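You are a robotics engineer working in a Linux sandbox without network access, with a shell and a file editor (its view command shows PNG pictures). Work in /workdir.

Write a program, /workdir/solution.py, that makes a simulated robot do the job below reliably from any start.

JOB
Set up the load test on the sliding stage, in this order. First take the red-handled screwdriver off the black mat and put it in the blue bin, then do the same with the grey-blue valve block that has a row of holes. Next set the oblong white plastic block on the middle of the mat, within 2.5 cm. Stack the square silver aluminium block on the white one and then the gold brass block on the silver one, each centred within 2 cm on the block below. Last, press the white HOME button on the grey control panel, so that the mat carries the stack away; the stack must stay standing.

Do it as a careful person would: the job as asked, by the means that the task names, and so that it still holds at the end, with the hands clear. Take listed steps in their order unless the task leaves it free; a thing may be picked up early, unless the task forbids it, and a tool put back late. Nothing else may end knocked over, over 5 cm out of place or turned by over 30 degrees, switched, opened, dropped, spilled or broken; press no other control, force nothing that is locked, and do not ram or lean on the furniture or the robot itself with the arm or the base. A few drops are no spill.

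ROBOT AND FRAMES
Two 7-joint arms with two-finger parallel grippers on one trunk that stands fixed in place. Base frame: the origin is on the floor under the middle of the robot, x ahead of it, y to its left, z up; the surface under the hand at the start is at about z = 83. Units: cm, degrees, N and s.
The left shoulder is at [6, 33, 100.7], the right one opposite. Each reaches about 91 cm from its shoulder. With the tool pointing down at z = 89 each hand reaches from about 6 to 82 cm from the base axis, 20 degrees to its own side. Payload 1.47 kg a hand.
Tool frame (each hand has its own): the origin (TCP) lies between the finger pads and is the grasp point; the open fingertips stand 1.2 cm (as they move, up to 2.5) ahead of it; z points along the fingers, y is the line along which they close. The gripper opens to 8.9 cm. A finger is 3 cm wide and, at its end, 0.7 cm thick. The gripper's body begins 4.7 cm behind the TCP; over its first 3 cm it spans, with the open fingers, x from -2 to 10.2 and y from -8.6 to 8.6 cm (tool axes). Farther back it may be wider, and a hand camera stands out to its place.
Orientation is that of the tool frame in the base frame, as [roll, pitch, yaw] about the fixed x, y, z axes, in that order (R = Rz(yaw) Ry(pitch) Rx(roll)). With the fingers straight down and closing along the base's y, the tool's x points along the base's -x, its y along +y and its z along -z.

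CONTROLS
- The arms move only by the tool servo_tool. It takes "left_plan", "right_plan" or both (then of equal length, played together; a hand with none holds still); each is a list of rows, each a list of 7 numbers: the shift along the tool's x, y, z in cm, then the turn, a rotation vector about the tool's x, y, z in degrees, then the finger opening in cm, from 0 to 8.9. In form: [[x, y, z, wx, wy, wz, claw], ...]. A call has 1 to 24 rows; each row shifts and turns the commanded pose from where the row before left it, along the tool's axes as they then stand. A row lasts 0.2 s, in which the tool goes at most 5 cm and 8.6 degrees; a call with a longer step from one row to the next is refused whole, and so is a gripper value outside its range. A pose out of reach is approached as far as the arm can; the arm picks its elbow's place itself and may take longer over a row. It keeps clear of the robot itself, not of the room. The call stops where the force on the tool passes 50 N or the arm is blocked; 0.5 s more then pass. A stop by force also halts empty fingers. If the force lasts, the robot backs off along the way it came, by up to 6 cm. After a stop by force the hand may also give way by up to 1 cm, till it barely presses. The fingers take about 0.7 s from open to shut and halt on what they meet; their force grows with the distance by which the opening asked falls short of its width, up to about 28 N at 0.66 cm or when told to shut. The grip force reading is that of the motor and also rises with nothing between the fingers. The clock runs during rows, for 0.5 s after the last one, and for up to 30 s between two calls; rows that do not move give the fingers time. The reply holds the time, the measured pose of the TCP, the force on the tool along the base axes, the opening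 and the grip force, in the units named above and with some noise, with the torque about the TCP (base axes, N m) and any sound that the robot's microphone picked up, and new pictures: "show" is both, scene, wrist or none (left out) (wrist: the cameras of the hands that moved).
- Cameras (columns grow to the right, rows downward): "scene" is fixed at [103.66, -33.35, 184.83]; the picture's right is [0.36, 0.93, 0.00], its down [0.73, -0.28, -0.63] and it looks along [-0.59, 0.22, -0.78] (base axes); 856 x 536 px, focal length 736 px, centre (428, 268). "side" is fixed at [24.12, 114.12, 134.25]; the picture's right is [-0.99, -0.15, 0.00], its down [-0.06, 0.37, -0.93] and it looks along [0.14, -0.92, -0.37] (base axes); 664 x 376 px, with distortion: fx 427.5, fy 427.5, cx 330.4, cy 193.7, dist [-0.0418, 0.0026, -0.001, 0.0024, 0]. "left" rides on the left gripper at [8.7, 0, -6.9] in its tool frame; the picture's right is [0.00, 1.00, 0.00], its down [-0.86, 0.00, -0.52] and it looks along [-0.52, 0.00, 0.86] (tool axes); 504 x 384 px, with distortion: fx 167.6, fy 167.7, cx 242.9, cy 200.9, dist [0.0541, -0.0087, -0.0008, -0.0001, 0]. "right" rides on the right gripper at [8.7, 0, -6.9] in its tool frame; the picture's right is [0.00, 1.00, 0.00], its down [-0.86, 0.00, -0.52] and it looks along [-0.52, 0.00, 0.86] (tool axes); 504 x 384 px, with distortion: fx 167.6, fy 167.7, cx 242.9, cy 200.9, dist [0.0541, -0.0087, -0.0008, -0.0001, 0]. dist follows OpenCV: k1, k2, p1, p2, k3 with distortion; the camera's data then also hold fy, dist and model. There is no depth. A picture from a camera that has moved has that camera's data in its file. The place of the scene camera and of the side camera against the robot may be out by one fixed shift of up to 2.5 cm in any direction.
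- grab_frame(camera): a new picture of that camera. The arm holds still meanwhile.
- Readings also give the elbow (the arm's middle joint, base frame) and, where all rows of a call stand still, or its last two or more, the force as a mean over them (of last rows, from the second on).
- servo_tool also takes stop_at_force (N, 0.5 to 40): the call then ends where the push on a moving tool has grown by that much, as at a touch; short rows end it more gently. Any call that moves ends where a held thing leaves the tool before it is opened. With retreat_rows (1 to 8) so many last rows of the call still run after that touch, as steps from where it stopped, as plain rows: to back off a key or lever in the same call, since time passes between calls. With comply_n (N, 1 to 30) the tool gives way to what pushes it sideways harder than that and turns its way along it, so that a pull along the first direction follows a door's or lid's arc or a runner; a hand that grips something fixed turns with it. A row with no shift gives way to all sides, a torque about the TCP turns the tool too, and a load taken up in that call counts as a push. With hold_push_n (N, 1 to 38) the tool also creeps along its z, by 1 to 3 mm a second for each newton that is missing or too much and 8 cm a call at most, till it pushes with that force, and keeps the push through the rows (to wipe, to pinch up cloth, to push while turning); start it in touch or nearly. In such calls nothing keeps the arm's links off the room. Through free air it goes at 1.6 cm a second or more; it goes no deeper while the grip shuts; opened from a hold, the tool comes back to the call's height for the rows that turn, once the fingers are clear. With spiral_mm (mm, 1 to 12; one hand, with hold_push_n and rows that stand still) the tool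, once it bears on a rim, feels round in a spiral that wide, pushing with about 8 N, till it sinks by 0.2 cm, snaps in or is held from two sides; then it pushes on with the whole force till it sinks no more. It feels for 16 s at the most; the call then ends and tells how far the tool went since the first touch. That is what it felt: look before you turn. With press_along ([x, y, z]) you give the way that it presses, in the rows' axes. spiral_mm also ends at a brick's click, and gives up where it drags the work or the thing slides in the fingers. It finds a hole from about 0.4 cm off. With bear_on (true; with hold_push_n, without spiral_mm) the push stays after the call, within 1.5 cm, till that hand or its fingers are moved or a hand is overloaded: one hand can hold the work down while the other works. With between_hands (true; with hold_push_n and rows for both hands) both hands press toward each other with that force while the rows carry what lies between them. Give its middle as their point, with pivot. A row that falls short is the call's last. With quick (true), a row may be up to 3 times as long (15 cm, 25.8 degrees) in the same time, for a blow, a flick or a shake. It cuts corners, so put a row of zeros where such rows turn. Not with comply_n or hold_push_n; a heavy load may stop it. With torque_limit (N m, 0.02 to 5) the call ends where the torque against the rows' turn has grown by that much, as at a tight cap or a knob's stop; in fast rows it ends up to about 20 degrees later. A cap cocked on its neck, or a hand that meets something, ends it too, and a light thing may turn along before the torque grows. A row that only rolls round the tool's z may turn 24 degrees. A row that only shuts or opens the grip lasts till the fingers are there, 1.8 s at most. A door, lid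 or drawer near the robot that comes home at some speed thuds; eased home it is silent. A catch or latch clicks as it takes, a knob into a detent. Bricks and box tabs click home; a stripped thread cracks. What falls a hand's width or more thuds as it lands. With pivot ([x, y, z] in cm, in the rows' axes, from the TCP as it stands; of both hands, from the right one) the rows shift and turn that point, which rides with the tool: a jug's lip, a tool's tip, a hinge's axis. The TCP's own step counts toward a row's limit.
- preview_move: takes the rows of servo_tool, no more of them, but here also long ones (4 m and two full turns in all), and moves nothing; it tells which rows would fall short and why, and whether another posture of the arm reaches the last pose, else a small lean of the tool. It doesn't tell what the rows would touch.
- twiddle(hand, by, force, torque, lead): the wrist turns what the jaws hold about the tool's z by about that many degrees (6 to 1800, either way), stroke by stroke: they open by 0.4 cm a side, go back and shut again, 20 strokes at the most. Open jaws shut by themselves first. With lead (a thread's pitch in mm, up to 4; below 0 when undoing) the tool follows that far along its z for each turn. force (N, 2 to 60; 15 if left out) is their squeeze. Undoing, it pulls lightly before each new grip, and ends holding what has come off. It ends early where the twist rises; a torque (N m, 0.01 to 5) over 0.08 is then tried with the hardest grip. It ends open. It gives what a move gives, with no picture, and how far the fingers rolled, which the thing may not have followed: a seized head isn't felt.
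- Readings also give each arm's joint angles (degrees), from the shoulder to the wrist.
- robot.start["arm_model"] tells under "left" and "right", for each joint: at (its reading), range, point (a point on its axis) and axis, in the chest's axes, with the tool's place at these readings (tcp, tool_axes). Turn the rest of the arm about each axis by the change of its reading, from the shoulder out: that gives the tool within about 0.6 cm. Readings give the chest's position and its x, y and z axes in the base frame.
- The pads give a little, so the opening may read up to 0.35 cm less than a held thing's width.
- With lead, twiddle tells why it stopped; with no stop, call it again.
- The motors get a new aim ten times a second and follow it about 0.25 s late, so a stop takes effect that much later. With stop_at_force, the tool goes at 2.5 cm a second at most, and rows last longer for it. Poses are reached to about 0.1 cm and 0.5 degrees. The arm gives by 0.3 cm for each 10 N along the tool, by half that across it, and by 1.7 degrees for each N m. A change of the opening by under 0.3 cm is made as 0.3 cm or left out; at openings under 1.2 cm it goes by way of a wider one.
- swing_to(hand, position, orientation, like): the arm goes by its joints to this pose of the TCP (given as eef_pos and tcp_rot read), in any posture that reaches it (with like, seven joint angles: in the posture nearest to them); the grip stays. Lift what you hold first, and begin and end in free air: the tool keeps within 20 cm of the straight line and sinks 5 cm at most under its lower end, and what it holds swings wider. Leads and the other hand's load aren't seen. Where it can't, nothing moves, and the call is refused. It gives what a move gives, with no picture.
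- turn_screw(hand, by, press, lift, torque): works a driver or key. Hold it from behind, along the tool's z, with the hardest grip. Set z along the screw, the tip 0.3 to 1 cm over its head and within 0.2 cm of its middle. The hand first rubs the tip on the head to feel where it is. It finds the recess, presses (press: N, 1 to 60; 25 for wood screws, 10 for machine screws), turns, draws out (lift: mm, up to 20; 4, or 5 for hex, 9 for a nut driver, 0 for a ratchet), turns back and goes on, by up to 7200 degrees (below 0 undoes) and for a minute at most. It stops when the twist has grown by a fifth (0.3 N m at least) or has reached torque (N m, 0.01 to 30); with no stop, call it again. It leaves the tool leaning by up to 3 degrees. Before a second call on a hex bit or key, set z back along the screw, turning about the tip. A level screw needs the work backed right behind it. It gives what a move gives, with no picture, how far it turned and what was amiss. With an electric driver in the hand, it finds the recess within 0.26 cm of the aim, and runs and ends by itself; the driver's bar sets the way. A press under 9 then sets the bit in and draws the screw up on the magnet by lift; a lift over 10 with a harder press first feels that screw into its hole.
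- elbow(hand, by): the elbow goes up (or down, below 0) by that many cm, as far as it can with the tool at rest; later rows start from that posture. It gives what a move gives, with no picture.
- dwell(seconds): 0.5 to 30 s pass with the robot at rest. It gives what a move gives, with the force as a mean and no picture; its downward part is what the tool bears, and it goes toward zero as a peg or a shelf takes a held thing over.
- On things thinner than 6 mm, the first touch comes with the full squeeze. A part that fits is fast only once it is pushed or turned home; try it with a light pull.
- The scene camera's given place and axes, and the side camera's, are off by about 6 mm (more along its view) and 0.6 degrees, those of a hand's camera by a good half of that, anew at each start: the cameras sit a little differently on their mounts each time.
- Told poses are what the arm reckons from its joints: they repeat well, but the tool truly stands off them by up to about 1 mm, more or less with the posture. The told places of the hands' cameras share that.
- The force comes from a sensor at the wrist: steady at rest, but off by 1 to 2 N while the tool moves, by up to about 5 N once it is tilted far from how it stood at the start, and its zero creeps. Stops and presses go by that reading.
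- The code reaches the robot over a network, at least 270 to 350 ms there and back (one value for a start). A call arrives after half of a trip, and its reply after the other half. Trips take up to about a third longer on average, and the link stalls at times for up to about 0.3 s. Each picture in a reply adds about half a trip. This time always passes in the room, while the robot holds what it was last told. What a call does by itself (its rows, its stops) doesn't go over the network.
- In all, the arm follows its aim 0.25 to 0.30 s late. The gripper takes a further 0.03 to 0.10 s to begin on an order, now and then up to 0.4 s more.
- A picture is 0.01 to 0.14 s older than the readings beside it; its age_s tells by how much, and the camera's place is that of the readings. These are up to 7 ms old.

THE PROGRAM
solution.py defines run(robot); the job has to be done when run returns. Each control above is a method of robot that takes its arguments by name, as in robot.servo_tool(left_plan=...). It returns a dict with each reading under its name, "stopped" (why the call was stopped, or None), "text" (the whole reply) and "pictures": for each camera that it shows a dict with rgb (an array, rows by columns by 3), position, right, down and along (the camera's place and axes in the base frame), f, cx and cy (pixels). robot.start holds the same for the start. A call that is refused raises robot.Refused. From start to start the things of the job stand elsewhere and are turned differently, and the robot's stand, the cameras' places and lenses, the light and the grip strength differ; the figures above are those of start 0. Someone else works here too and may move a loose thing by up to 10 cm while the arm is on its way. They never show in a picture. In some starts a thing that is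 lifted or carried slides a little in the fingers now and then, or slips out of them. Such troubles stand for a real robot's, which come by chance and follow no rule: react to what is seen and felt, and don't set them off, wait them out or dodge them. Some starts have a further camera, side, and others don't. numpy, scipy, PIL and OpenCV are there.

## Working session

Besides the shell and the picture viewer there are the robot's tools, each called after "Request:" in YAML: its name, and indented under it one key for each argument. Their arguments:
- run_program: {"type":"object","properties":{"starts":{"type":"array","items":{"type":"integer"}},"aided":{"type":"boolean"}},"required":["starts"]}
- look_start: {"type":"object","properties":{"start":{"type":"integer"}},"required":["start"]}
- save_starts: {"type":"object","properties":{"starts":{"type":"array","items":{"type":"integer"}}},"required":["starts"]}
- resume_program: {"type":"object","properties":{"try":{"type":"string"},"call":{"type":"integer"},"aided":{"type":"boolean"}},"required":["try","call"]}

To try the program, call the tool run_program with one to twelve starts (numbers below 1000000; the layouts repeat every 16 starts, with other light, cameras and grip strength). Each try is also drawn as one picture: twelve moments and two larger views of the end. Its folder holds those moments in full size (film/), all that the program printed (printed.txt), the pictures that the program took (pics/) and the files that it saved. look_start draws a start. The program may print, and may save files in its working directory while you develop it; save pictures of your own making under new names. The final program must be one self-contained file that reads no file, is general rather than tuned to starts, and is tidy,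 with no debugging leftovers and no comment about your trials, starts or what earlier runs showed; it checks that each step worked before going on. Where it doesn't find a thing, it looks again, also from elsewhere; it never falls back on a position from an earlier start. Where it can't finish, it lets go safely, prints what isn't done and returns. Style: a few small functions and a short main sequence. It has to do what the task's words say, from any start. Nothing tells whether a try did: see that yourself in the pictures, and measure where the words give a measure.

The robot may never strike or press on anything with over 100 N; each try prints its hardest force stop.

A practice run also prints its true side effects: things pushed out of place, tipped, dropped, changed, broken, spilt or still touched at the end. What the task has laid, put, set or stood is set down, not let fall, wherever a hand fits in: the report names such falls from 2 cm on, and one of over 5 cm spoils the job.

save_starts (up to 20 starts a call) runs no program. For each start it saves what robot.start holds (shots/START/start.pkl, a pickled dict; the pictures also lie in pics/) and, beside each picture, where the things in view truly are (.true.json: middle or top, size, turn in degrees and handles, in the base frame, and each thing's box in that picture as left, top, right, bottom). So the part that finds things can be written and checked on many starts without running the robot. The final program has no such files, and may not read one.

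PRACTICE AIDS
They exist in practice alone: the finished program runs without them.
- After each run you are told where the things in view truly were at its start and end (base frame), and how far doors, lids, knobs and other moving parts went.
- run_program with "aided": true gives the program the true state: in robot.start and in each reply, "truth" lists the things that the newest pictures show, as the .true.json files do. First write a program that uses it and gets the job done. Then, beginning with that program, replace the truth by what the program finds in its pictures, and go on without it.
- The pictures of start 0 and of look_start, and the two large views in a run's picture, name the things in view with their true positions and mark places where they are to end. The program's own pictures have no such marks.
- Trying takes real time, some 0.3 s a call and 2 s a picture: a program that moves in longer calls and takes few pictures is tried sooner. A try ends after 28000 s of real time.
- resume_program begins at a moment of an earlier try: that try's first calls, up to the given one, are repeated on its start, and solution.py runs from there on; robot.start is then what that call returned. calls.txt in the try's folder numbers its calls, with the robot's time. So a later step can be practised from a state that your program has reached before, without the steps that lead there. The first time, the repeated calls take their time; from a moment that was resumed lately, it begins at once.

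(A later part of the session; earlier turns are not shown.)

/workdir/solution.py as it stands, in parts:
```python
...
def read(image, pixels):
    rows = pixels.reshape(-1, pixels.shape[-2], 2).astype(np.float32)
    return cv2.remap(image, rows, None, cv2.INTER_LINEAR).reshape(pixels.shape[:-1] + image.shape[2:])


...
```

View /workdir/runs/019_start597/film.png

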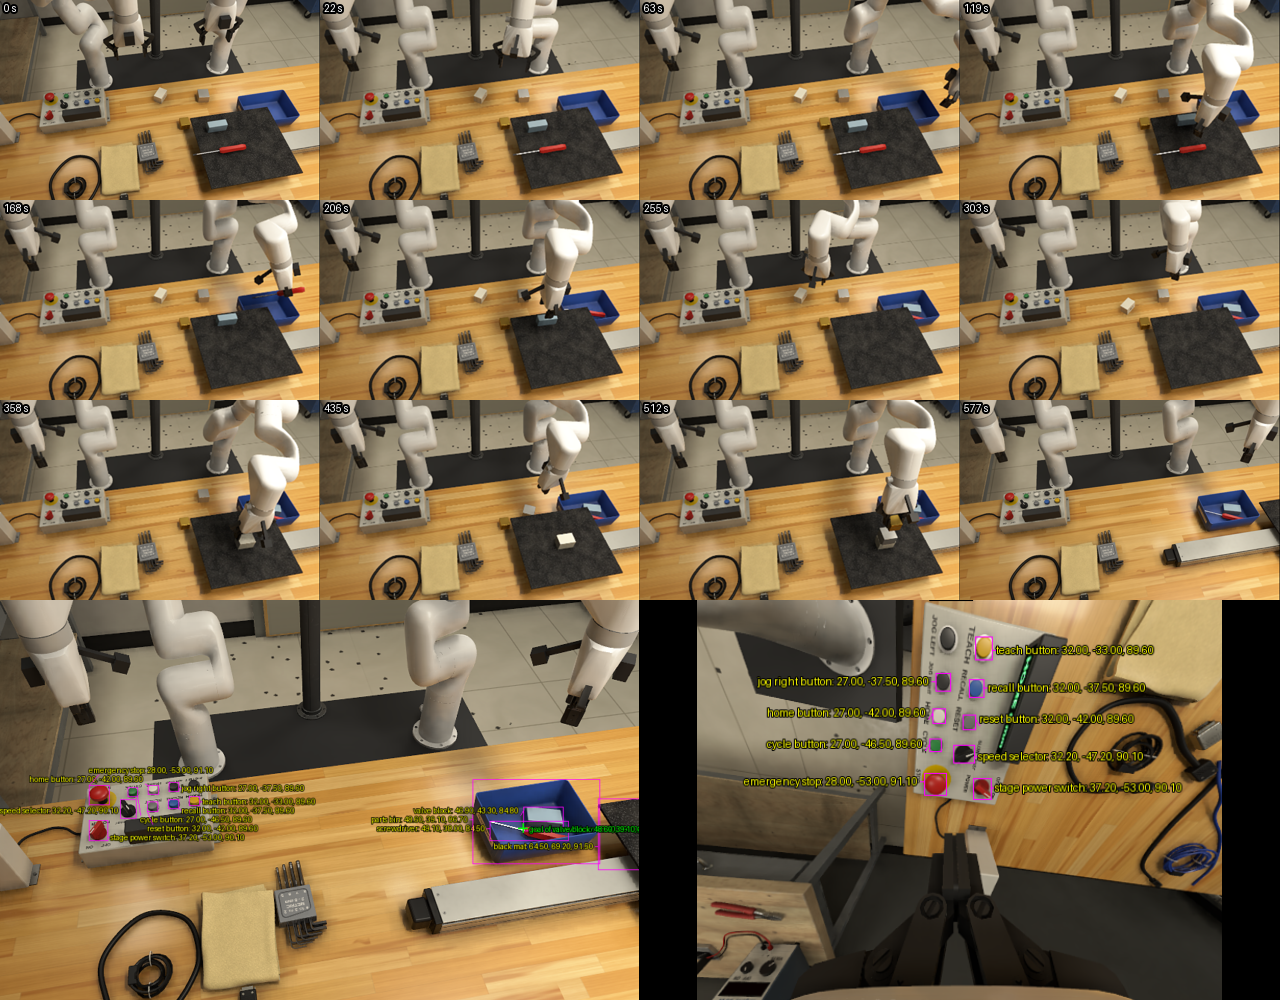

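```bash
cd /workdir/dev; for r in 498 594 604; do echo == $r; grep -B3 -A1 "see .* n=1 0.60" ../runs/019_start$r/log.txt | cut -c1-170; done; grep -h "see .* n=1 0.60" ../runs/01[6-8]*/log.txt | awk '{print $3}' | sort | uniq -c
```

```text
== 498
[360] plan_grip left brass 0.48 [-0.29 -0.82  1.5 ] [70.74 34.7 ] back [-1.86 -5.32  2.77] open 7.1 (5s)
[360] plan_grip left brass 0.47 [-0.35 -0.96  1.49] [69.81 35.  ] back [-1.98 -5.37  4.01] open 7.6 (4s)
[380]   view 29 left [59.  1. 90. 70. 35.] [ 38.  43.   8.  70. -37.  86. -56.] el 119.0
[380]   see brass n=1 0.60 [0.02 0.03 0.05] 3 | 0.39 [12.03 -3.77  0.05] 12
[388] take brass gap 4.0 F 27.7 (5s)
== 594
[388] plan_set_down silver 1.37 rest [ 69.9   26.46  98.64  90.6  -27.9 ] low [0.  0.  1.3 0.  0. ] (0s)
[394]   view 30 left [ 70.  26. 103.  91. -28.] [  20.   43.  -46.   58.   56.   97. -106.] el 120.0
[394] check_grip [-0.01  0.66 -0.35] held [-0.5   0.    1.42] err [ 0.01 -0.1  -0.29] 0 (0s)
[394]   see white n=1 0.60 [ 0.21 -0.03  0.  ] 0 | 0.09 [9.82 5.52 0.  ] 0
[399]   stop: 9 (left hand): the force on the tool changed by as much as w [ 69.92  25.85  98.73  90.5  -28.1 ] F [-0.1  0.2 -2.1] gap 5.0
== 604
[361] plan_set_down white 1.09 rest [ 68.44  21.04  94.96 180.37 -36.31] low [0.  0.  1.3 0.  0. ] (0s)
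[366]   view 27 left [ 68.  21.  99. 180. -36.] [ 20.  11.  -8. 114. -16.  20.  25.] el 128.0
[366] check_grip [ 0.01  0.   -0.02] held [-0.01 -0.    1.84] err [ 0.28  0.11 -0.08] -1 (0s)
[366]   see mat n=1 0.60 [-0.01 -0.15  0.  ] 1 | 0.35 [ 0.02 -5.1   0.  ] 1
[372]   stop: 10 (left hand): the force on the tool changed by as much as  [ 68.47  21.01  94.92 180.22 -36.6 ] F [0.5 0.4 0.5] gap 6.04
--
[410] plan_set_down silver 1.41 rest [ 69.38  21.24  98.57 180.62  -8.3 ] low [0.  0.  1.3 0.  0. ] (0s)
[416]   view 31 left [ 69.  21. 103. 181.  -8.] [11. 28. -0. 71. -1. 72. 12.] el 124.0
[416] check_grip [-0.22  0.   -0.28] held [-0.25 -0.01  1.32] err [ 0.11  0.02 -0.25] 1 (0s)
[416]   see white n=1 0.60 [0.34 0.34 0.  ] -1 | 0.10 [10.74  3.69  0.  ] 87
[423]   stop: 10 (left hand): the force on the tool changed by as much as  [ 69.6   21.18  98.61 180.23  -8.  ] F [ 0.   0.2 -0.9] gap 4.99
      1 mat
      1 screwdriver
      1 silver
      2 white
```

```bash
cd /workdir/dev && cat mk.sh && ./mk.sh final && wc -l /workdir/solution.py && grep -n -i -E "truth|dbg|pickle|open\(|imwrite|trial|start [0-9]|run 0" /workdir/solution.py; python3 -c "import ast;ast.parse(open('/workdir/solution.py').read());print('ok')"
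```

```text
#!/bin/bash
cd /workdir/dev; cat p[0-9]_*.py > sol.py
if [ "$1" = final ]; then cp sol.py ../solution.py; else cat sol.py dbg.py $1 > ../solution.py; fi
1077 /workdir/solution.py
ok
```

```bash
sed -n 1,420p /workdir/solution.py
```

```text
"""Set up the load test on the sliding stage: clear the mat, stack three blocks on it, press HOME.

Things are found by fitting boxes of their size to the edges in the hand cameras' pictures. Viewpoints,
grips and set-down moves are searched for by how well the hand clears its surroundings.
A pose of a hand is [x, y, z, heading, pitch]: the hand camera looks toward the heading, and the fingers
lean that way by the pitch. Units are cm, degrees and N.
"""
from collections import namedtuple
from contextlib import suppress
from functools import partial
from itertools import permutations, product
from operator import itemgetter

import cv2
import numpy as np
from scipy.spatial.transform import Rotation

BENCH, BIN_FLOOR, BUTTON_TOP, MAT_TOP = 83.0, 83.4, 90.0, 91.5
WORK_AREA = ((15, 92), (-45, 70))
OPEN = 8.9
CELL = 0.25
UP = np.array([0, 0, 1.0, 0, 0])
CORE = np.array(list(product((-0.3, 0, 0.3), repeat=3)))
RANDOM = np.random.default_rng(0)
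FIRST = itemgetter(0)

# Where each thing has to go, in the order of the job.
GOALS = {"screwdriver": "bin", "valve": "bin", "white": "mat", "silver": "white", "brass": "silver"}
STACK = ("white", "silver", "brass")
# The screwdriver's box is its handle, with x toward the tip.
SIZES = {"mat": (30, 34, 1), "bin": (22, 15, 7.5), "screwdriver": (10.4, 2.4, 2.2), "valve": (7.6, 2.8, 4),
         "white": (6, 4, 4), "silver": (5, 5, 4), "brass": (4, 4, 3.5)}
WOOD = np.array([1.3, 1, 0.58])
COLOURS = {
    "mat": lambda L, a, b: (L < 50) & (np.hypot(a, b) < 10),
    "bin": lambda L, a, b: (b < -10) & (a > 0),
    "screwdriver": lambda L, a, b: (a > 16) & (a > 0.9 * b) & (b > 0),
    "valve": lambda L, a, b: (b < 0) & (a < 1) & (L > 35),
    "white": lambda L, a, b: (L > 32) & (np.hypot(a, b) < 24),
    "silver": lambda L, a, b: np.hypot(a, b) < 16,
    "brass": lambda L, a, b: np.maximum((b > 10) & (a < 0.4 * b) | (L > 80) & (a < -1), 0.42 * (L > 97)),
    "wood": lambda L, a, b: (L > 35) & (a > 0) & (b > 24),
}
# The panel's caps by their place from HOME, with their colours.
BUTTONS = {
    (0, 0): lambda L, a, b: (L > 65) & (np.hypot(a, b) < 20),
    (0, -4.5): lambda L, a, b: (a < -15) & (b > 0),
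    (5, 4.5): lambda L, a, b: b < -14,
    (5, 9): lambda L, a, b: (b > 35) & (a < 0.25 * b),
    (0, 9): lambda L, a, b: (L < 45) & (np.hypot(a, b) < 12),
}


class Setback(Exception):
    """A step went wrong; it can be tried again after a new look round."""


class Unfinished(Exception):
    """The job cannot be carried on."""


class Things(dict):
    """The boxes of the things that have been found, by name."""

    def __missing__(self, name):
        raise Setback(f"the {name} was not seen")


# ---------------------------------------------------------------- geometry

def turn(axis, degrees):
    vectors = np.multiply.outer(degrees, np.eye(3)[axis])
    return Rotation.from_rotvec(vectors.reshape(-1, 3), degrees=True).as_matrix().reshape(*vectors.shape, 3)


def wrapped(degrees, period=360):
    return (degrees + period / 2) % period - period / 2


def tool_axes(poses):
    return turn(2, poses[..., 3]) @ turn(1, 180 - poses[..., 4])


def swept(poses, points):
    """Points of the tool frame in the base frame, at each of the poses."""
    return poses[..., None, :3] + points @ tool_axes(poses).swapaxes(-1, -2)


def ahead(heading):
    """The change of a pose by 1 cm toward the heading."""
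    return np.stack([np.cos(np.radians(heading)), np.sin(np.radians(heading)), *[0 * heading] * 3], -1)


def spaced(poses, stride=4.5):
    """The way through the poses in steps of at most stride cm and 7.5 degrees."""
    way = [poses[0]]
    for a, b in zip(poses, poses[1:]):
        steps = max(np.linalg.norm((b - a)[:3]) / stride, np.linalg.norm((b - a)[3:]) / 7.5)
        way.extend(np.linspace(a, b, int(steps) + 2)[1:])
    return np.array(way)


class Box(namedtuple("Box", "centre axes size")):
    @classmethod
    def upright(cls, centre, size, yaw=0.0):
        return cls(np.array(centre, float), turn(2, yaw), np.array(size, float))

    @classmethod
    def spanning(cls, *spans):
        return cls.upright(np.mean(spans, axis=1), abs(np.ptp(spans, axis=1)))

    @property
    def yaw(self):
        return np.degrees(np.arctan2(self.axes[1, 0], self.axes[0, 0]))

    @property
    def foot(self):
        return self.centre[2] - self.size[2] / 2

    @property
    def top(self):
        return self.centre[2] + self.size[2] / 2

    def carried(self, origin, axes):
        """This box, given in the frame of origin and axes, in the base frame."""
        return Box(origin + axes @ self.centre, axes @ self.axes, self.size)

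    def seen_from(self, origin, axes):
        return self.carried(-origin @ axes, axes.T)

    def shifted(self, by):
        return self._replace(centre=self.centre + by)

    def turned(self, yaw):
        return Box.upright(self.centre, self.size, self.yaw + yaw)

    def part(self, *spans):
        return Box.spanning(*spans).carried(self.centre, self.axes)

    def at(self, fractions):
        return self.centre + (fractions * self.size) @ self.axes.T

    def outline(self, spacing=1.5):
        """Points along the edges."""
        grid = np.array(list(product(*(np.linspace(-0.5, 0.5, int(steps) + 2) for steps in self.size / spacing))))
        return self.at(grid[(abs(grid) == 0.5).sum(1) > 1])

    def beyond(self, points):
        return abs((points - self.centre) @ self.axes) - self.size / 2

    def distance(self, points):
        """Signed: below 0 inside the box."""
        x, y, z = np.moveaxis(self.beyond(points), -1, 0)
        outside = np.sqrt(x.clip(0) ** 2 + y.clip(0) ** 2 + z.clip(0) ** 2)
        return outside + np.maximum(np.maximum(x, y), z).clip(None, 0)

    def hides(self, eye, points, margin=0.15):
        start, ray = (eye - self.centre) @ self.axes, (points - eye) @ self.axes + 1e-9
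        a, b = ((side * (self.size / 2 + margin) - start) / ray for side in (-1, 1))
        return np.minimum(a, b).max(-1).clip(0) < np.maximum(a, b).min(-1).clip(None, 0.97)


def apart(a, b):
    return np.linalg.norm((a.centre - b.centre)[:2])


def overlap(a, b):
    return min(a.distance(b.at(CORE)).min(), b.distance(a.at(CORE)).min()) < 0


def on_top(things, name):
    """The loose things that stand above this one."""
    return [other for other in GOALS if name in GOALS and other in things and
            things[other].foot > things[name].centre[2] and things[other].foot < things[name].top + 0.5 and
            apart(things[other], things[name]) < 4]


def in_place(things, name):
    box, below = things.get(name), things.get(GOALS[name])
    if box is None or below is None:
        return False
    if GOALS[name] == "bin":
        return all(below.distance(part.centre) < 0 for part in solids(name, box))
    return abs(box.foot - below.top) < 0.5 and apart(box, below) < 1.2


def solids(name, box):
    """The boxes that a thing fills: the mat with its rail, the bin's walls, the panel with its tall parts."""
    if name == "mat":
        return [box, box.part((-3.7, 4.3), (-15, 75), (-8, -0.5))]
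    if name == "bin":
        walls = [Box(np.array([inner + 0.6, 0, 0]), turn(1, 9), np.array([1.2, length, 7.5]))
                 for inner, length in ((10.2, 16), (6.7, 23))]
        return [walls[side % 2].carried(box.centre, box.axes @ turn(2, 90 * side)) for side in range(4)]
    if name == "panel":
        return [box.part((-3.7, 14.4), (-15, 12.5), (-7.4, 0)), box.part((-3.7, 14.4), (-17, 14.5), (-7.4, -6.6)),
                box.part((10.5, 14.4), (-15, 10.5), (0, 3)), box.part((-2, 11), (-15, -7.5), (0, 3))]
    if name == "screwdriver":
        return [box, box.part((5.2, 14.8), (-0.3, 0.3), (-0.3, 0.3))]
    return [box]


def obstacles(things, *without):
    return [part for name, box in things.items() if name not in without for part in solids(name, box)]


def over_mat(things, low, high):
    """The room between these heights that the mat's outline spans."""
    return things["mat"].part((-15, 15), (-17, 17), np.subtract((low, high), things["mat"].centre[2]))


# The bench and the robot's own mast and arm bases.
FIXED = [Box.spanning((15, 200), (-200, 200), (0, BENCH)), Box.spanning((-5, 5), (-5, 5), (0, 200)),
         Box.spanning((-2, 14), (25, 41), (0, 108)), Box.spanning((-2, 14), (-41, -25), (0, 108))]
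# A finger with its links, from the inner edge of its tip; the rest of the hand, in the tool frame.
FINGER = [Box.spanning((-1.5, 1.5), (0, out), span)
          for out, span in ((0.8, (-1.8, 0)), (1.3, (-4.2, -1.8)), (2.8, (-5.8, -4.2)), (4.5, (-8.5, -5.8)))]
BODY = [Box.spanning((-2, 2.4), (-5.3, 5.3), (-7.7, -4.7)), Box.spanning((-3.4, 4.1), (-5.6, 5.6), (-15, -7.7)),
        Box.spanning((-5.8, -3.4), (-2, 2), (-12, -7.7)), Box.spanning((-4.5, 4.5), (-4.5, 4.5), (-29, -15)),
        Box.spanning((7.4, 11), (-2.2, 2.2), (-10.5, -6.2))]
FINGER_POINTS = np.unique(np.vstack([part.outline((1.6, 2.4, 0.85)) for part in FINGER]).round(2), axis=0)
BODY_POINTS = np.vstack([part.outline(0.3 * abs(part.centre[2])) for part in BODY])


def fingertip(gap):
    """The inner edge of the +y finger's tip in the tool frame; it swings on 5.5 cm links."""
    return np.stack([0 * gap, gap / 2, np.sqrt(5.5 ** 2 - (gap / 2 - 0.9) ** 2) - 3.0], -1)


def hand_parts(gap):
    """The fingers and the palm, in the tool frame."""
    return [BODY[0], *(part._replace(centre=(part.centre + fingertip(gap)) * (1, side, 1))
                       for part in FINGER for side in (-1, 1))]


def hand_points(gap):
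    finger = FINGER_POINTS + fingertip(gap)[..., None, :]
    return np.concatenate([finger, finger * (1, -1, 1), BODY_POINTS + 0 * finger[..., :1, :]], -2)


# ---------------------------------------------------------------- vision

# A unit box: for each edge its two faces and points along it, the edges of each side, and points on its top.
FACE_PAIRS = np.array([[np.roll([0, a, 0], k), np.roll([0, 0, b], k)] for k, a, b in product(range(3), *[(-1, 1)] * 2)])
EDGES = np.array([(a + b) / 2 + np.outer(np.linspace(-0.42, 0.42, 10), np.cross(a, b)) for a, b in FACE_PAIRS])
SIDES = np.array([(FACE_PAIRS.sum(1)[:, :2] == side).all(1) for side in ((0, 1), (0, -1), (1, 0), (-1, 0))])
TOP_FACE = np.array(list(product(*[np.linspace(-0.3, 0.3, 11)] * 2, [0.5])))


def read(image, pixels):
    rows = pixels.reshape(-1, pixels.shape[-2], 2).astype(np.float32)
    return cv2.remap(image, rows, None, cv2.INTER_LINEAR).reshape(pixels.shape[:-1] + image.shape[2:])


def slopes(image):
    """The structure tensor of a colour picture: xx, xy and yy for each pixel."""
    dy, dx = np.gradient(image, axis=(0, 1))
    return np.dstack([(dx * dx).sum(2), (dx * dy).sum(2), (dy * dy).sum(2)])


def edge_strength(tensor, direction):
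    """Log ratio of the colour change across a direction in the picture to the change along it."""
    x, y = np.moveaxis(direction / (np.linalg.norm(direction, axis=-1, keepdims=True) + 1e-9), -1, 0)
    xx, xy, yy = np.moveaxis(tensor, -1, 0)
    along = x * x * xx + 2 * x * y * xy + y * y * yy
    return 0.5 * np.log((xx + yy - along + 1) / (along + 1))


class View:
    """A hand camera's picture, with where it was taken from."""

    def __init__(self, picture, tcp, tool, gap, camera_shift, gains, load):
        self.picture, self.tcp, self.tool, self.gap, self.gains = picture, tcp, tool, gap, gains
        self.eye = picture["position"] + tool @ camera_shift
        self.hand = [part.carried(tcp, tool) for part in hand_parts(gap)]
        self.load = [part.carried(tcp, tool) for part in load]
        self.rgb = cv2.GaussianBlur(picture["rgb"].astype(np.float32) / 255, (0, 0), 0.9)
        self.lab = cv2.cvtColor(self.rgb, cv2.COLOR_RGB2Lab)
        fine, broad = slopes(self.lab), slopes(cv2.GaussianBlur(self.lab, (0, 0), 3))
        sharpness = (1 - broad[..., ::2].sum(2) / (fine[..., ::2].sum(2) + 1e-6)).clip(0)
        self.tensor = cv2.GaussianBlur(fine * sharpness[..., None], (0, 0), 0.9)

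    def pixels(self, points):
        p = self.picture
        x, y, depth = ((points - self.eye) @ p[axis] for axis in ("right", "down", "along"))
        x, y = (np.clip(v / np.maximum(depth, 1e-3), -1.9, 1.9) for v in (x, y))
        k1, k2, p1, p2, k3 = p["dist"]
        r = x * x + y * y
        gain = 1 + r * (k1 + r * (k2 + r * k3))
        return np.stack([p["cx"] + p["f"] * (x * gain + 2 * p1 * x * y + p2 * (r + 2 * x * x)),
                         p["cy"] + p["fy"] * (y * gain + 2 * p2 * x * y + p1 * (r + 2 * y * y))], -1)

    def weight(self, points, occluders):
        """How well each point shows: 0 if it is hidden or out of the picture, less when it is far."""
        pixels = self.pixels(points)
        seen = ((pixels > 3) & (pixels < np.array(self.lab.shape[1::-1]) - 4)).all(-1)
        for box in [*self.hand, *self.load, *occluders]:
            seen[seen] = ~box.hides(self.eye, points[seen])
        return seen * np.minimum(1, 30 / np.linalg.norm(points - self.eye, axis=-1)) ** 2

    def edges(self, lines):
        pixels = self.pixels(lines)
        return edge_strength(read(self.tensor, pixels), np.gradient(pixels, axis=-2))

    def coloured(self, points, colour):
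        balanced = cv2.cvtColor(np.float32(self.rgb * self.gains).clip(0, 1), cv2.COLOR_RGB2Lab)
        return colour(*np.moveaxis(read(balanced, self.pixels(points)), -1, 0))

    def lettered(self, face):
        """Where a square grid of points shows fine detail."""
        light = read(self.lab[..., 0], self.pixels(face)).reshape(11, 11)
        return np.pad(abs(np.diff(light, 2, 0))[:, 1:-1] + abs(np.diff(light, 2, 1))[1:-1], 1, "edge").ravel() > 3


def climb(score, span, steps=7, rounds=4):
    """The three offsets within about +-span that score best, by ever finer grids."""
    grid = np.array(list(product(np.linspace(-1, 1, steps), repeat=3))) * span
    best = np.zeros(3)
    for level in range(rounds):
        guesses = best + grid * 0.35 ** level
        best = guesses[np.argmax(score(guesses))]
    return best


def camera_shift(views):
    """How far a hand camera sits off the place assumed for it, from where the open fingers show."""
    y = views[0].gap / 2 + 0.15
    outline = np.array([(-1.5, y, -2), (-1.5, y, 1.2), (1.5, y, 1.2), (1.5, y + 0.6, 1.2), (1.5, y + 0.6, -0.2)])
    lines = np.linspace(outline[:-1], outline[1:], 8, axis=1)[:, 1:-1]
    lines = np.concatenate([lines, lines * (1, -1, 1)])
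    return climb(lambda shifts: sum(view.edges(view.tcp + (lines - shifts[:, None, None]) @ view.tool.T).mean((1, 2))
                                    for view in views), 1.2, steps=13)


def white_balance(views):
    """Gains for red, green and blue that give the wooden bench its true colour."""
    rgb = np.vstack([view.rgb.reshape(-1, 3) for view in views])
    red, green, blue = rgb.T
    wooden = (red < 0.98) & (green > 0.7 * np.percentile(green, 80)) & (blue < 0.78 * green)
    gains = WOOD / np.median(rgb[wooden], axis=0)
    return gains / gains.min()


def edge_weights(view, box, occluders):
    """The share of the box's outline that each of its edge points stands for, as far as it shows."""
    facing = (FACE_PAIRS @ ((view.eye - box.centre) @ box.axes) > abs(FACE_PAIRS) @ box.size / 2).any(1)
    lengths = np.linalg.norm((EDGES[:, 0] - EDGES[:, -1]) * box.size, axis=1)
    return view.weight(box.at(EDGES), occluders) * (facing * lengths / lengths.sum())[:, None] / EDGES.shape[1]


def sight(views, box, occluders):
    return np.sum([edge_weights(view, box, occluders) for view in views])


def fit(views, box, occluders, axis=2, span=(0.7, 0.7, 5), steps=7):
    """Slide the box and turn it about one of its axes to match the views; gives its edges' strength and the box."""
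    def moved(offsets):
        return box.centre + offsets[:, :2] @ np.delete(box.axes, axis, 1).T, box.axes @ turn(axis, offsets[:, 2])

    def strength(offsets):
        centres, axes = moved(offsets)
        lines = centres[:, None, None] + (EDGES * box.size) @ axes.swapaxes(1, 2)[:, None]
        return sum(((view.edges(lines[:, weight.any(1)]) * weight[weight.any(1)]).sum((1, 2))
                    for view, weight in zip(views, weights) if weight.any()), np.zeros(len(offsets)))

    weights = [edge_weights(view, box, occluders) for view in views]
    best = climb(strength, span, steps)[None]
    (centre,), (axes,) = moved(best)
    return strength(best)[0] / (np.sum(weights) + 0.2), Box(centre, axes, box.size)


def colour_share(views, points, colour, occluders):
    weights = [view.weight(points, occluders) for view in views]
    hits = [weight * view.coloured(points, colour) for view, weight in zip(views, weights)]
    return np.sum(hits, axis=0) / (np.sum(weights, axis=0) + 0.01)


def likeness(views, name, box, occluders, expected=False):
    """How well the views show the thing in this box: by its edges, most of all the weakest side's, and by its top.

    Where the thing is expected, less of it has to be in sight and its colour counts for less.
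    """
    doubt, trust = (0.03, 0.55) if expected else (0.2, 0)
    weights = np.array([edge_weights(view, box, occluders) for view in views])
    shown = (weights * np.clip([view.edges(box.at(EDGES)) for view in views], -1, 1)).sum((0, 2))
    sides = (SIDES @ shown + 0.008) / (SIDES @ weights.sum((0, 2)) + 0.02)
    score = shown.sum() / (weights.sum() + doubt) + 0.5 * sides[:2 if name == "screwdriver" else 4].min()
    face = box.at(TOP_FACE)
    rays = [view.eye - face.mean(0) for view in views]
    weights = np.array([view.weight(face, occluders) * np.clip(5 * ray[2] / np.linalg.norm(ray) - 0.75, 0, 1)
                        for view, ray in zip(views, rays)])
    coloured, lettered = (((weights * marks).sum() + unseen) / (weights.sum() + 25 * doubt) for marks, unseen in (
        ([view.coloured(face, COLOURS[name]) for view in views], 1), ([view.lettered(face) for view in views], 0)))
    rarity = {"screwdriver": 1.3, "bin": 1.3, "white": 1 - 0.7 * lettered, "silver": 1 - 0.7 * lettered}.get(name, 1)
    return score * min(1, trust + coloured / 0.6) * rarity


def match(views, name, box, occluders, expected=False):
    """The likeness and the box of a thing that is about where this box is."""
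    _, box = fit(views, box, occluders)
    if name == "screwdriver":
        box = align_handle(views, box, occluders)
    return likeness(views, name, box, occluders, expected), box


def around(box, reach):
    return [(middle - reach, middle + reach) for middle in box.centre[:2]]


def ground(area, height, cell=CELL):
    (x0, x1), (y0, y1) = area
    return np.stack(np.meshgrid(np.arange(x0, x1, cell), np.arange(y0, y1, cell), [height]), -1)[:, :, 0]


def correlate(layer, figure, yaw):
    """The mean of a ground map over a figure of points turned by yaw, for every place of the figure."""
    cells = np.round(figure @ turn(2, yaw)[:2, :2].T / CELL).astype(int)
    radius = abs(cells).max()
    kernel = np.zeros((2 * radius + 1, 2 * radius + 1), np.float32)
    np.add.at(kernel, tuple((cells + radius).T[::-1]), 1 / len(cells))
```

```bash
sed -n 420,760p /workdir/solution.py
```

```text
    np.add.at(kernel, tuple((cells + radius).T[::-1]), 1 / len(cells))
    return cv2.filter2D(layer.astype(np.float32), -1, kernel, borderType=cv2.BORDER_CONSTANT)


def peaks(scores, grid, yaws, count):
    best = scores.max(0)
    for _ in range(count):
        cell = np.unravel_index(best.argmax(), best.shape)
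        yield best[cell], grid[cell], yaws[scores[:, cell[0], cell[1]].argmax()]
        best[np.linalg.norm(grid - grid[cell], axis=-1) < 3] = -np.inf


def sightings(views, name, size, level, area, occluders, count=4):
    """Scored boxes of this size, standing at this level, where the views show one of the thing's colour."""
    grid = ground(area, level + size[2])
    yaws = np.arange(0, 180, 3 if size[0] > 15 else 7.5)
    runs = np.zeros((len(yaws), *grid.shape[:2]), np.float32)
    weights = np.full(grid.shape[:2], 0.4)
    for view in views:
        pixels, weight = view.pixels(grid), view.weight(grid, occluders)
        seen = weight > 0
        tensor, (dy, dx) = read(view.tensor, pixels)[seen], (d[seen] for d in np.gradient(pixels, axis=(0, 1)))
        for run, angle in zip(runs, np.radians(yaws)):
            run[seen] += weight[seen] * edge_strength(tensor, dx * np.cos(angle) + dy * np.sin(angle))
        weights += weight
    colour = colour_share(views, grid, COLOURS[name], occluders)
    sides = np.array(list(product(np.linspace(-0.45, 0.45, 30), (-0.5, 0.5))))
    scores = np.array([(correlate(along / weights, sides * size[:2], yaw) +
                        correlate(across / weights, sides[:, ::-1] * size[:2], yaw)) *
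                       correlate(colour, (TOP_FACE * size)[:, :2], yaw)
                       for yaw, along, across in zip(yaws, runs, np.roll(runs, len(yaws) // 2, 0))])
    if name == "mat":
        scores[abs(wrapped(yaws, 180)) > 30] = 0
    for _, place, yaw in peaks(scores, grid, wrapped(yaws, 180), count):
        yield match(views, name, Box.upright(place - (0, 0, size[2] / 2), size, yaw), occluders)


def align_handle(views, box, occluders):
    """The screwdriver's box, slid to the middle of the red handle and turned toward the shaft."""
    def shaft_shows(end):
        shaft = solids("screwdriver", end)[1]
        return (fit(views, shaft, occluders)[0] - 0.6) * sight(views, shaft, occluders)

    line = box.centre + np.outer(np.arange(-9, 9, 0.1), box.axes[:, 0])
    red = sum(view.weight(line, occluders) * (view.coloured(line, COLOURS["screwdriver"]) - 0.5) for view in views)
    match = np.convolve(red, np.ones(int(box.size[0] / 0.1)), "same")
    box = box._replace(centre=line[match >= match.max() - 2 * abs(red).max()].mean(0))
    return max(box, box.turned(180), key=shaft_shows)


def find_panel(views, area):
    """A box on the HOME button's top that is turned as the panel is."""
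    grid, yaws = ground(area, BUTTON_TOP), np.arange(-40, 41, 2)
    cap = np.array([p for p in product(np.arange(-1, 1.1, CELL), repeat=2) if np.hypot(*p) < 1.05])
    layers = {place: colour_share(views, grid, colour, []) for place, colour in BUTTONS.items()}
    scores = np.array([sum(correlate(layer, cap + place, yaw) for place, layer in layers.items()) for yaw in yaws])
    score, place, yaw = next(peaks(scores, grid, yaws, 1))
    if score < 3:
        raise Setback("the control panel was not found")
    return Box.upright(place, (2, 2, 0), yaw)


# ---------------------------------------------------------------- arms

class Arm:
    """One arm with its hand and camera. While it holds a thing, held is that thing's box in the tool frame."""

    def __init__(self, robot, side):
        self.robot, self.side, self.reply = robot, side, robot.start
        self.sign = 1 if side == "left" else -1
        self.shoulder = np.add(robot.start["chest position"], robot.start["arm_model"][side]["point"][0])
        self.opening, self.holding, self.held = OPEN, None, None
        self.camera_shift, self.gains, self.missed = np.zeros(3), np.ones(3), []

    def reading(self, name):
        return np.array(self.reply[f"{self.side}_{name}"], float)

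    def frame(self):
        return self.reading("eef_pos"), Rotation.from_euler("xyz", self.reading("tcp_rot"), degrees=True).as_matrix()

    def pose(self):
        tcp, tool = self.frame()
        return self.wound(np.r_[tcp, np.degrees(np.arctan2([-tool[0, 1], -tool[2, 0]], [tool[1, 1], -tool[2, 2]]))])

    def load(self):
        return solids(self.holding, self.held) if self.holding else []

    def points(self):
        return np.vstack([hand_points(self.reading("finger_gap")), *(part.outline() for part in self.load())])

    def bearing(self, poses):
        return np.degrees(np.arctan2(poses[..., 1] - self.shoulder[1], poses[..., 0] - self.shoulder[0]))

    def twist(self, poses):
        """About how far the wrist is turned from the middle of its range."""
        return wrapped(poses[..., 3] - self.bearing(poses) - 170 * self.sign)

    def wound(self, poses):
        """The poses with their headings counted as the wrist turns."""
        heading = self.twist(poses) + self.bearing(poses) + 170 * self.sign
        return np.concatenate([poses[..., :3], heading[..., None], poses[..., 4:]], -1)

    def strain(self, poses):
        """Near 0 for easy poses; 1 at the limits of reach and wrist, and where the arm has failed before."""
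        along = tool_axes(poses)[..., 2]
        wrist = poses[..., :3] - 24.7 * along - self.shoulder
        span = np.hypot((wrist * along).sum(-1), np.linalg.norm(np.cross(wrist, along), axis=-1) - 7.6)
        limits = np.exp([(span - 65) / 1.2, (17 - span) / 2.5, (10 - wrist[..., 0]) / 2,
                         (abs(self.twist(poses)) - 160) / 6]).sum(0)
        return limits + sum(np.exp(-((wrapped(poses - pose) / (6, 6, 6, 40, 20)) ** 2).sum(-1)) for pose in self.missed)

    def contorted(self):
        """Whether the hand leans far, or the upper arm or the forearm has rolled over."""
        return abs(self.pose()[4]) > 50 or abs(self.reading("joint angles")[[2, 4]]).max() > 115

    def detour(self, poses):
        """A cost for the way to the poses; it is small unless the hand has to swing round while it leans far."""
        change, lean = self.wound(poses) - self.pose(), abs(poses[..., 4]).clip(0, abs(self.pose()[4]))
        swing = (change[..., 3] / 90) ** 2 * (lean / 55) ** 6
        return np.linalg.norm(change / (200, 200, 200, 900, 900), axis=-1) + swing

    def play(self, rows, **options):
        options[f"{self.side}_plan"] = [[*map(float, row), self.opening] for row in rows]
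        self.reply = self.robot.servo_tool(**options)
        if self.holding and (self.reading("finger_gap") < 1.5 or "left the tool" in (self.reply["stopped"] or "")):
            name, self.holding = self.holding, None
            raise Setback(f"the {name} slipped out of the fingers")
        return self.reply["stopped"]

    def steer(self, poses, stride=4.5, **options):
        """Go through the poses; gives the reason if the move was stopped."""
        way = spaced([self.pose(), *self.wound(np.array(poses))], stride)
        places, axes = way[:, :3], tool_axes(way)
        places[0], axes[0] = self.frame()
        turns = Rotation.from_matrix(axes[:-1].swapaxes(1, 2) @ axes[1:]).as_rotvec(degrees=True)
        rows = np.c_[np.einsum("nji,nj->ni", axes[:-1], np.diff(places, axis=0)), turns]
        for first in range(0, len(rows), 24):
            if stopped := self.play(rows[first:first + 24], **options):
                return stopped

    def move(self, poses, **options):
        stopped = self.steer(poses, **options)
        if (abs(wrapped(self.pose() - poses[-1])) > (1.2, 1.2, 1.2, 5, 5)).any():
            self.missed.append(poses[-1])
            raise Setback("the hand met something" if stopped else "a pose was out of reach")

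    def set_fingers(self, opening):
        self.opening = float(opening)
        self.play(np.zeros((3, 6)))

    def look(self):
        self.play(np.zeros((1, 6)), show="wrist")
        return View(self.reply["pictures"][self.side], *self.frame(), self.reading("finger_gap"), self.camera_shift,
                    self.gains, self.load())

    def unfold(self):
        """Take the elbow-up posture that all other moves start from."""
        rotation = Rotation.from_matrix(tool_axes(np.array([0, 0, 0, 50 * self.sign, 0]))).as_euler("xyz", degrees=True)
        with suppress(self.robot.Refused):
            self.reply = self.robot.swing_to(hand=self.side, position=[38, 33 * self.sign, 118],
                                             orientation=rotation.tolist(), like=[15, -25, -10, 110, -5, 95, -120])


# ---------------------------------------------------------------- planning

def search(cost, *bounds, count=600):
    """The least cost within the bounds and the values that give it, by ever narrower random guesses."""
    low, high = np.array(bounds, float).T
    guesses = RANDOM.uniform(low, high, (count, len(low)))
    for spread in np.geomspace(0.2, 0.01, 9):
        costs = cost(*guesses.T)
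        best = guesses[np.argsort(costs)[:8]]
        near = np.repeat(best, count // 40, 0)
        guesses = np.r_[best, (near + RANDOM.normal(0, spread, near.shape) * (high - low)).clip(low, high)]
    return costs.min(), best[:1].T


def risk(points, boxes, room=0.35):
    """For each set of points: 3 or more for each box that they touch, fading as they clear it by more than room."""
    points = points.reshape(len(points), -1, 3)
    low, high = points.min((0, 1)) - 6 * room, points.max((0, 1)) + 6 * room
    total = np.zeros(len(points))
    for box in boxes:
        reach = abs(box.axes) @ box.size / 2
        if (box.centre + reach > low).all() and (box.centre - reach < high).all():
            gap = box.distance(points).min(1)
            total += np.exp(-gap / room) + 2 * (gap < 0)
    return total


def route(arm, things, goal):
    """Up, round the shoulder and down to the goal, no higher than it takes to be well clear."""
    ends = arm.wound(np.array([arm.pose(), goal]))
    radius, bearing = np.linalg.norm((ends - np.r_[arm.shoulder, 0, 0])[:, :2], axis=1), arm.bearing(ends)
    count = len(spaced(ends, 4.2))
    way = np.linspace(*ends, count)
    way[:, :2] = arm.shoulder[:2] + np.linspace(*radius, count)[:, None] * ahead(np.linspace(*bearing, count))[:, :2]
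    for height in np.arange(BENCH, 112):
        way[:, 2] = way[:, 2].clip(height)
        if risk(swept(spaced(way, 1.5), arm.points())[None], FIXED[:1] + obstacles(things), 1) < 0.12:
            break
    return [*way, goal]


def plan_view(arm, things, spots, wanted, *without):
    """The safe pose from which the hand camera best sees the wanted spots, aslant so that heights show."""
    occluders, points = obstacles(things, *without), arm.points()
    unknown = [Box.spanning((15, 200), (-200, 200), (0, BENCH + 8)), over_mat(things, MAT_TOP, MAT_TOP + 4)]
    camera, right, down, along = np.array([[8.7, 0, -6.9], [0, 1, 0], [-0.86, 0, -0.52], [-0.52, 0, 0.86]])
    in_the_way = arm.load() + hand_parts(arm.reading("finger_gap"))[3:5]

    def cost(*values):
        poses = np.stack(values, -1)
        eyes = swept(poses, camera[None])
        local = (spots - poses[:, None, :3]) @ tool_axes(poses)
        rays, distance = local - camera, np.linalg.norm(spots - eyes, axis=-1)
        aside = np.hypot(0.8 * rays @ right, rays @ down) / np.maximum(rays @ along, 0.01)
        hidden = np.any([box.hides(eyes, spots) for box in occluders] +
                        [box.hides(camera, local, 1) for box in in_the_way], 0)
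        slope = np.interp((eyes - spots)[..., 2] / distance, (0, 0.3, 0.7, 0.85, 1), (0.1, 0.65, 1, 1, 0.5))
        quality = ~hidden * slope * (1.5 - aside).clip(0, 1) * (20 / distance).clip(0, 1)
        return (-np.log(quality @ wanted / wanted.sum() + 0.01) + 3 * arm.strain(poses) + (poses[:, 4] / 80) ** 2 +
                3 * risk(swept(poses, points), FIXED + unknown + obstacles(things), 0.8) + arm.detour(poses))

    middle = wanted @ spots / wanted.sum()
    return search(cost, (max(middle[0] - 35, 24), middle[0] + 15), (middle[1] - 35, middle[1] + 35),
                  (94, 118), (0, 360), (-35, 35), count=1000)[1][:, 0]


def plan_grip(arm, things, name, goal):
    """Cost, poses from hover to grip, and finger opening for taking a thing that is to go to the point goal."""
    box = things[name]
    floors = [other for other in FIXED + obstacles(things, name) if other.top < box.foot + 0.5]
    others = [other for other in FIXED + obstacles(things, name) if other.top >= box.foot + 0.5]
    outline = np.vstack([part.outline() for part in solids(name, box)])
    pad = np.array(list(product(np.linspace(-1.2, 1.2, 4), [0], np.linspace(-3.4, -0.3, 6))))
    hold = {"screwdriver": 0.75, "valve": 0.75}.get(name, 0.95)
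    balance = box.centre + (box.axes[:, 0] if name == "screwdriver" else 0)

    def moves(face, skew, pitch, shift, height, slack, slant, length):
        heading, width = box.yaw + 90 * face + skew, box.size[1 - face % 2] + 0 * skew
        grip = np.c_[balance + np.outer(height, UP[:3]), heading, pitch] + shift[:, None] * ahead(heading)
        forward, up = length * np.sin(np.radians(slant)), length * np.cos(np.radians(slant))
        back = forward[:, None] * ahead(heading) + up[:, None] * UP
        opening = np.minimum(OPEN, width + box.size[face % 2] * abs(np.sin(np.radians(skew))) + 2 * slack)
        return grip, back, opening, width

    def cost(face, skew, pitch, shift, height, slack, slant, length):
        grip, back, opening, width = moves(face, skew, pitch, shift, height, slack, slant, length)
        lifts = np.linspace(0, back, 5, axis=1)
        hand, load = swept(grip[:, None] + lifts, hand_points(opening)[:, None]), outline + lifts[:, 1:, None, :3]
        pads = swept(grip, pad + fingertip(width)[:, None] * (0, 0, 1))
        covered = (0.5 - box.distance(pads)).clip(0, 1) + 1e-6
        lever = np.linalg.norm(((covered[..., None] * pads).sum(1) / covered.sum(1)[:, None] - balance)[:, :2], axis=1)
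        arrivals = np.stack(np.broadcast_arrays(*goal, np.arange(0, 360, 20)[:, None], pitch), -1)
        gripping = np.concatenate([hand[:, 0], swept(grip, hand_points(width))], 1)
        danger = (risk(gripping, others) + risk(gripping, floors, 0.12) + risk(hand[:, 1:], others) +
                  0.3 * risk(hand, floors) + 0.5 * risk(hand, [box]) +
                  risk(load, [other for other in others if other.top > box.centre[2]]) +
                  risk(np.concatenate([hand[:, -1], load[:, -1]], 1), [over_mat(things, BENCH, MAT_TOP)]))
        strain = np.maximum(arm.strain(grip), arm.strain(grip + back)) + arm.strain(arrivals).min(0)
        weakness = 1.5 * (covered.mean(1) / hold - 1) ** 2 + 0.03 * lever ** 2 + (skew / 35) ** 2
        effort = (pitch / 130) ** 2 + (pitch / 78) ** 6 + (slant / 400) ** 2 + 0.004 * length + 0.2 * arm.detour(grip)
        return danger + strain + weakness + effort

    faces = (0, 2) if GOALS[name] == "bin" else range(4)
    bounds = (-25, 25), (-65, 35), (-3.5, 3.5), (-1, 3.5), (0.5, 1.5), (-90, 90), (6, 14)
    found = []
    for count in (400, 1600):
        found += [(*search(partial(cost, face), *bounds, count=count), face) for face in faces]
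        least, values, face = min(found, key=FIRST)
        if least < 0.6:
            break
    grip, back, opening, _ = (value[0] for value in moves(face, *values))
    return least, [grip + back, grip], opening


def plan_set_down(arm, things, level, area, wish, roomy=True):
    """Cost and poses from hover to rest for standing the held thing at this level, with its middle in the area.

    wish gives a further cost from the points of its outline at rest. Where it isn't roomy, the thing may go in tilted,
    slide ahead and be let go just short of the floor.
    """
    outline = np.vstack([part.outline(0.9) for part in arm.load()])
    middle, fingers_open = (outline.min(0) + outline.max(0)) / 2, hand_points(arm.reading("finger_gap") + 1.2)
    pitch = np.degrees(np.arctan2(-arm.held.axes[0, 2], -arm.held.axes[2, 2]))
    boxes = FIXED + obstacles(things)
    higher = [over_mat(things, box.foot, 120) if box is things["mat"] else box
              for box in boxes if box.top > level + 0.5]

    def moves(x, y, heading, drop=0, tilt=0, slide=0, bend=1):
        rest = np.stack(np.broadcast_arrays(0, 0, 0, heading, pitch), -1)
        rest[:, :2] = np.c_[x, y] - (tool_axes(rest) @ middle)[:, :2]
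        done = np.linspace(0, 1, 5 if np.any(tilt) else 1)[:, None]
        low = rest - (slide * (1 - done) ** bend)[..., None] * ahead(heading)
        low[..., 4] += tilt * (1 - done ** bend)
        low[..., 2] += level + 1.3 - swept(low, outline)[..., 2].min(-1)
        rest[:, 2] = low[-1, :, 2] - 1.3 + drop
        return np.stack([low[0] + (3 if roomy else 8) * UP, *low, rest], 1)

    def cost(x, y, heading, drop=0, tilt=0, slide=0, bend=1):
        way = moves(x, y, heading, drop, tilt, slide, bend)
        hand, load = swept(way[:, 1:], fingers_open), swept(way[:, 1:], outline)
        danger = (risk(hand, boxes) + risk(load, higher) +
                  risk(np.concatenate([hand[:, 0], load[:, 0]], 1), [over_mat(things, BENCH, MAT_TOP)]))
        effort = arm.detour(way[:, 0]) + 0.25 * drop + 0.004 * abs(tilt) + 0.02 * abs(slide)
        return danger + wish(load[:, -1]) + arm.strain(way).max(1) + effort

    tight = [[(0, 1.2)], [(0, 1.2), (20, 35), (-7, 0), (1, 3)], [(0, 1.2), (-35, -20), (0, 7), (1, 3)]]
    freedoms, count = ([[]], 160) if roomy else (tight, 700)
    least, values = min((search(cost, *area, (heading, heading + 90), *freedom, count=count)
                         for heading, freedom in product(range(0, 360, 90), freedoms)), key=FIRST)
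    return least, moves(*values)[0]


# ---------------------------------------------------------------- finding things

# High poses that overlook the bench; each arm rests at its last one.
LOOKOUTS = {"right": np.array([(38, -20, 114, -30, 0), (32, -42, 112, -90, 0), (30, -48, 116, -80, 0)], float),
            "left": np.array([(42, 5, 112, 160, -20), (42, -12, 110, 45, 0), (36, 5, 110, 20, 0), (40, 30, 114, 110, 0),
                              (42, 42, 114, 55, 0)], float)}
# The likeness from which a sighting is worth a close look, and from which a thing counts as found.
DOUBTFUL, SURE = 0.35, 0.6


class Cell:
    """The arms, the boxes of the things that stand about, the last boxes of the others, and views of the bench."""

    def __init__(self, robot):
        self.left, self.right = self.arms = Arm(robot, "left"), Arm(robot, "right")
        self.things, self.lost, self.overview = Things(), {}, []

    def missing(self):
        return [name for name in SIZES if name not in [*self.things, self.left.holding, self.right.holding]]

    def go(self, arm, pose):
        if arm.contorted() and abs(pose[4]) < 40:
            arm.steer([np.r_[arm.pose()[:2], 112, arm.pose()[3:]]])
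            arm.unfold()
        arm.move(route(arm, self.things, pose), stride=3 if arm.holding else 4.5)
```

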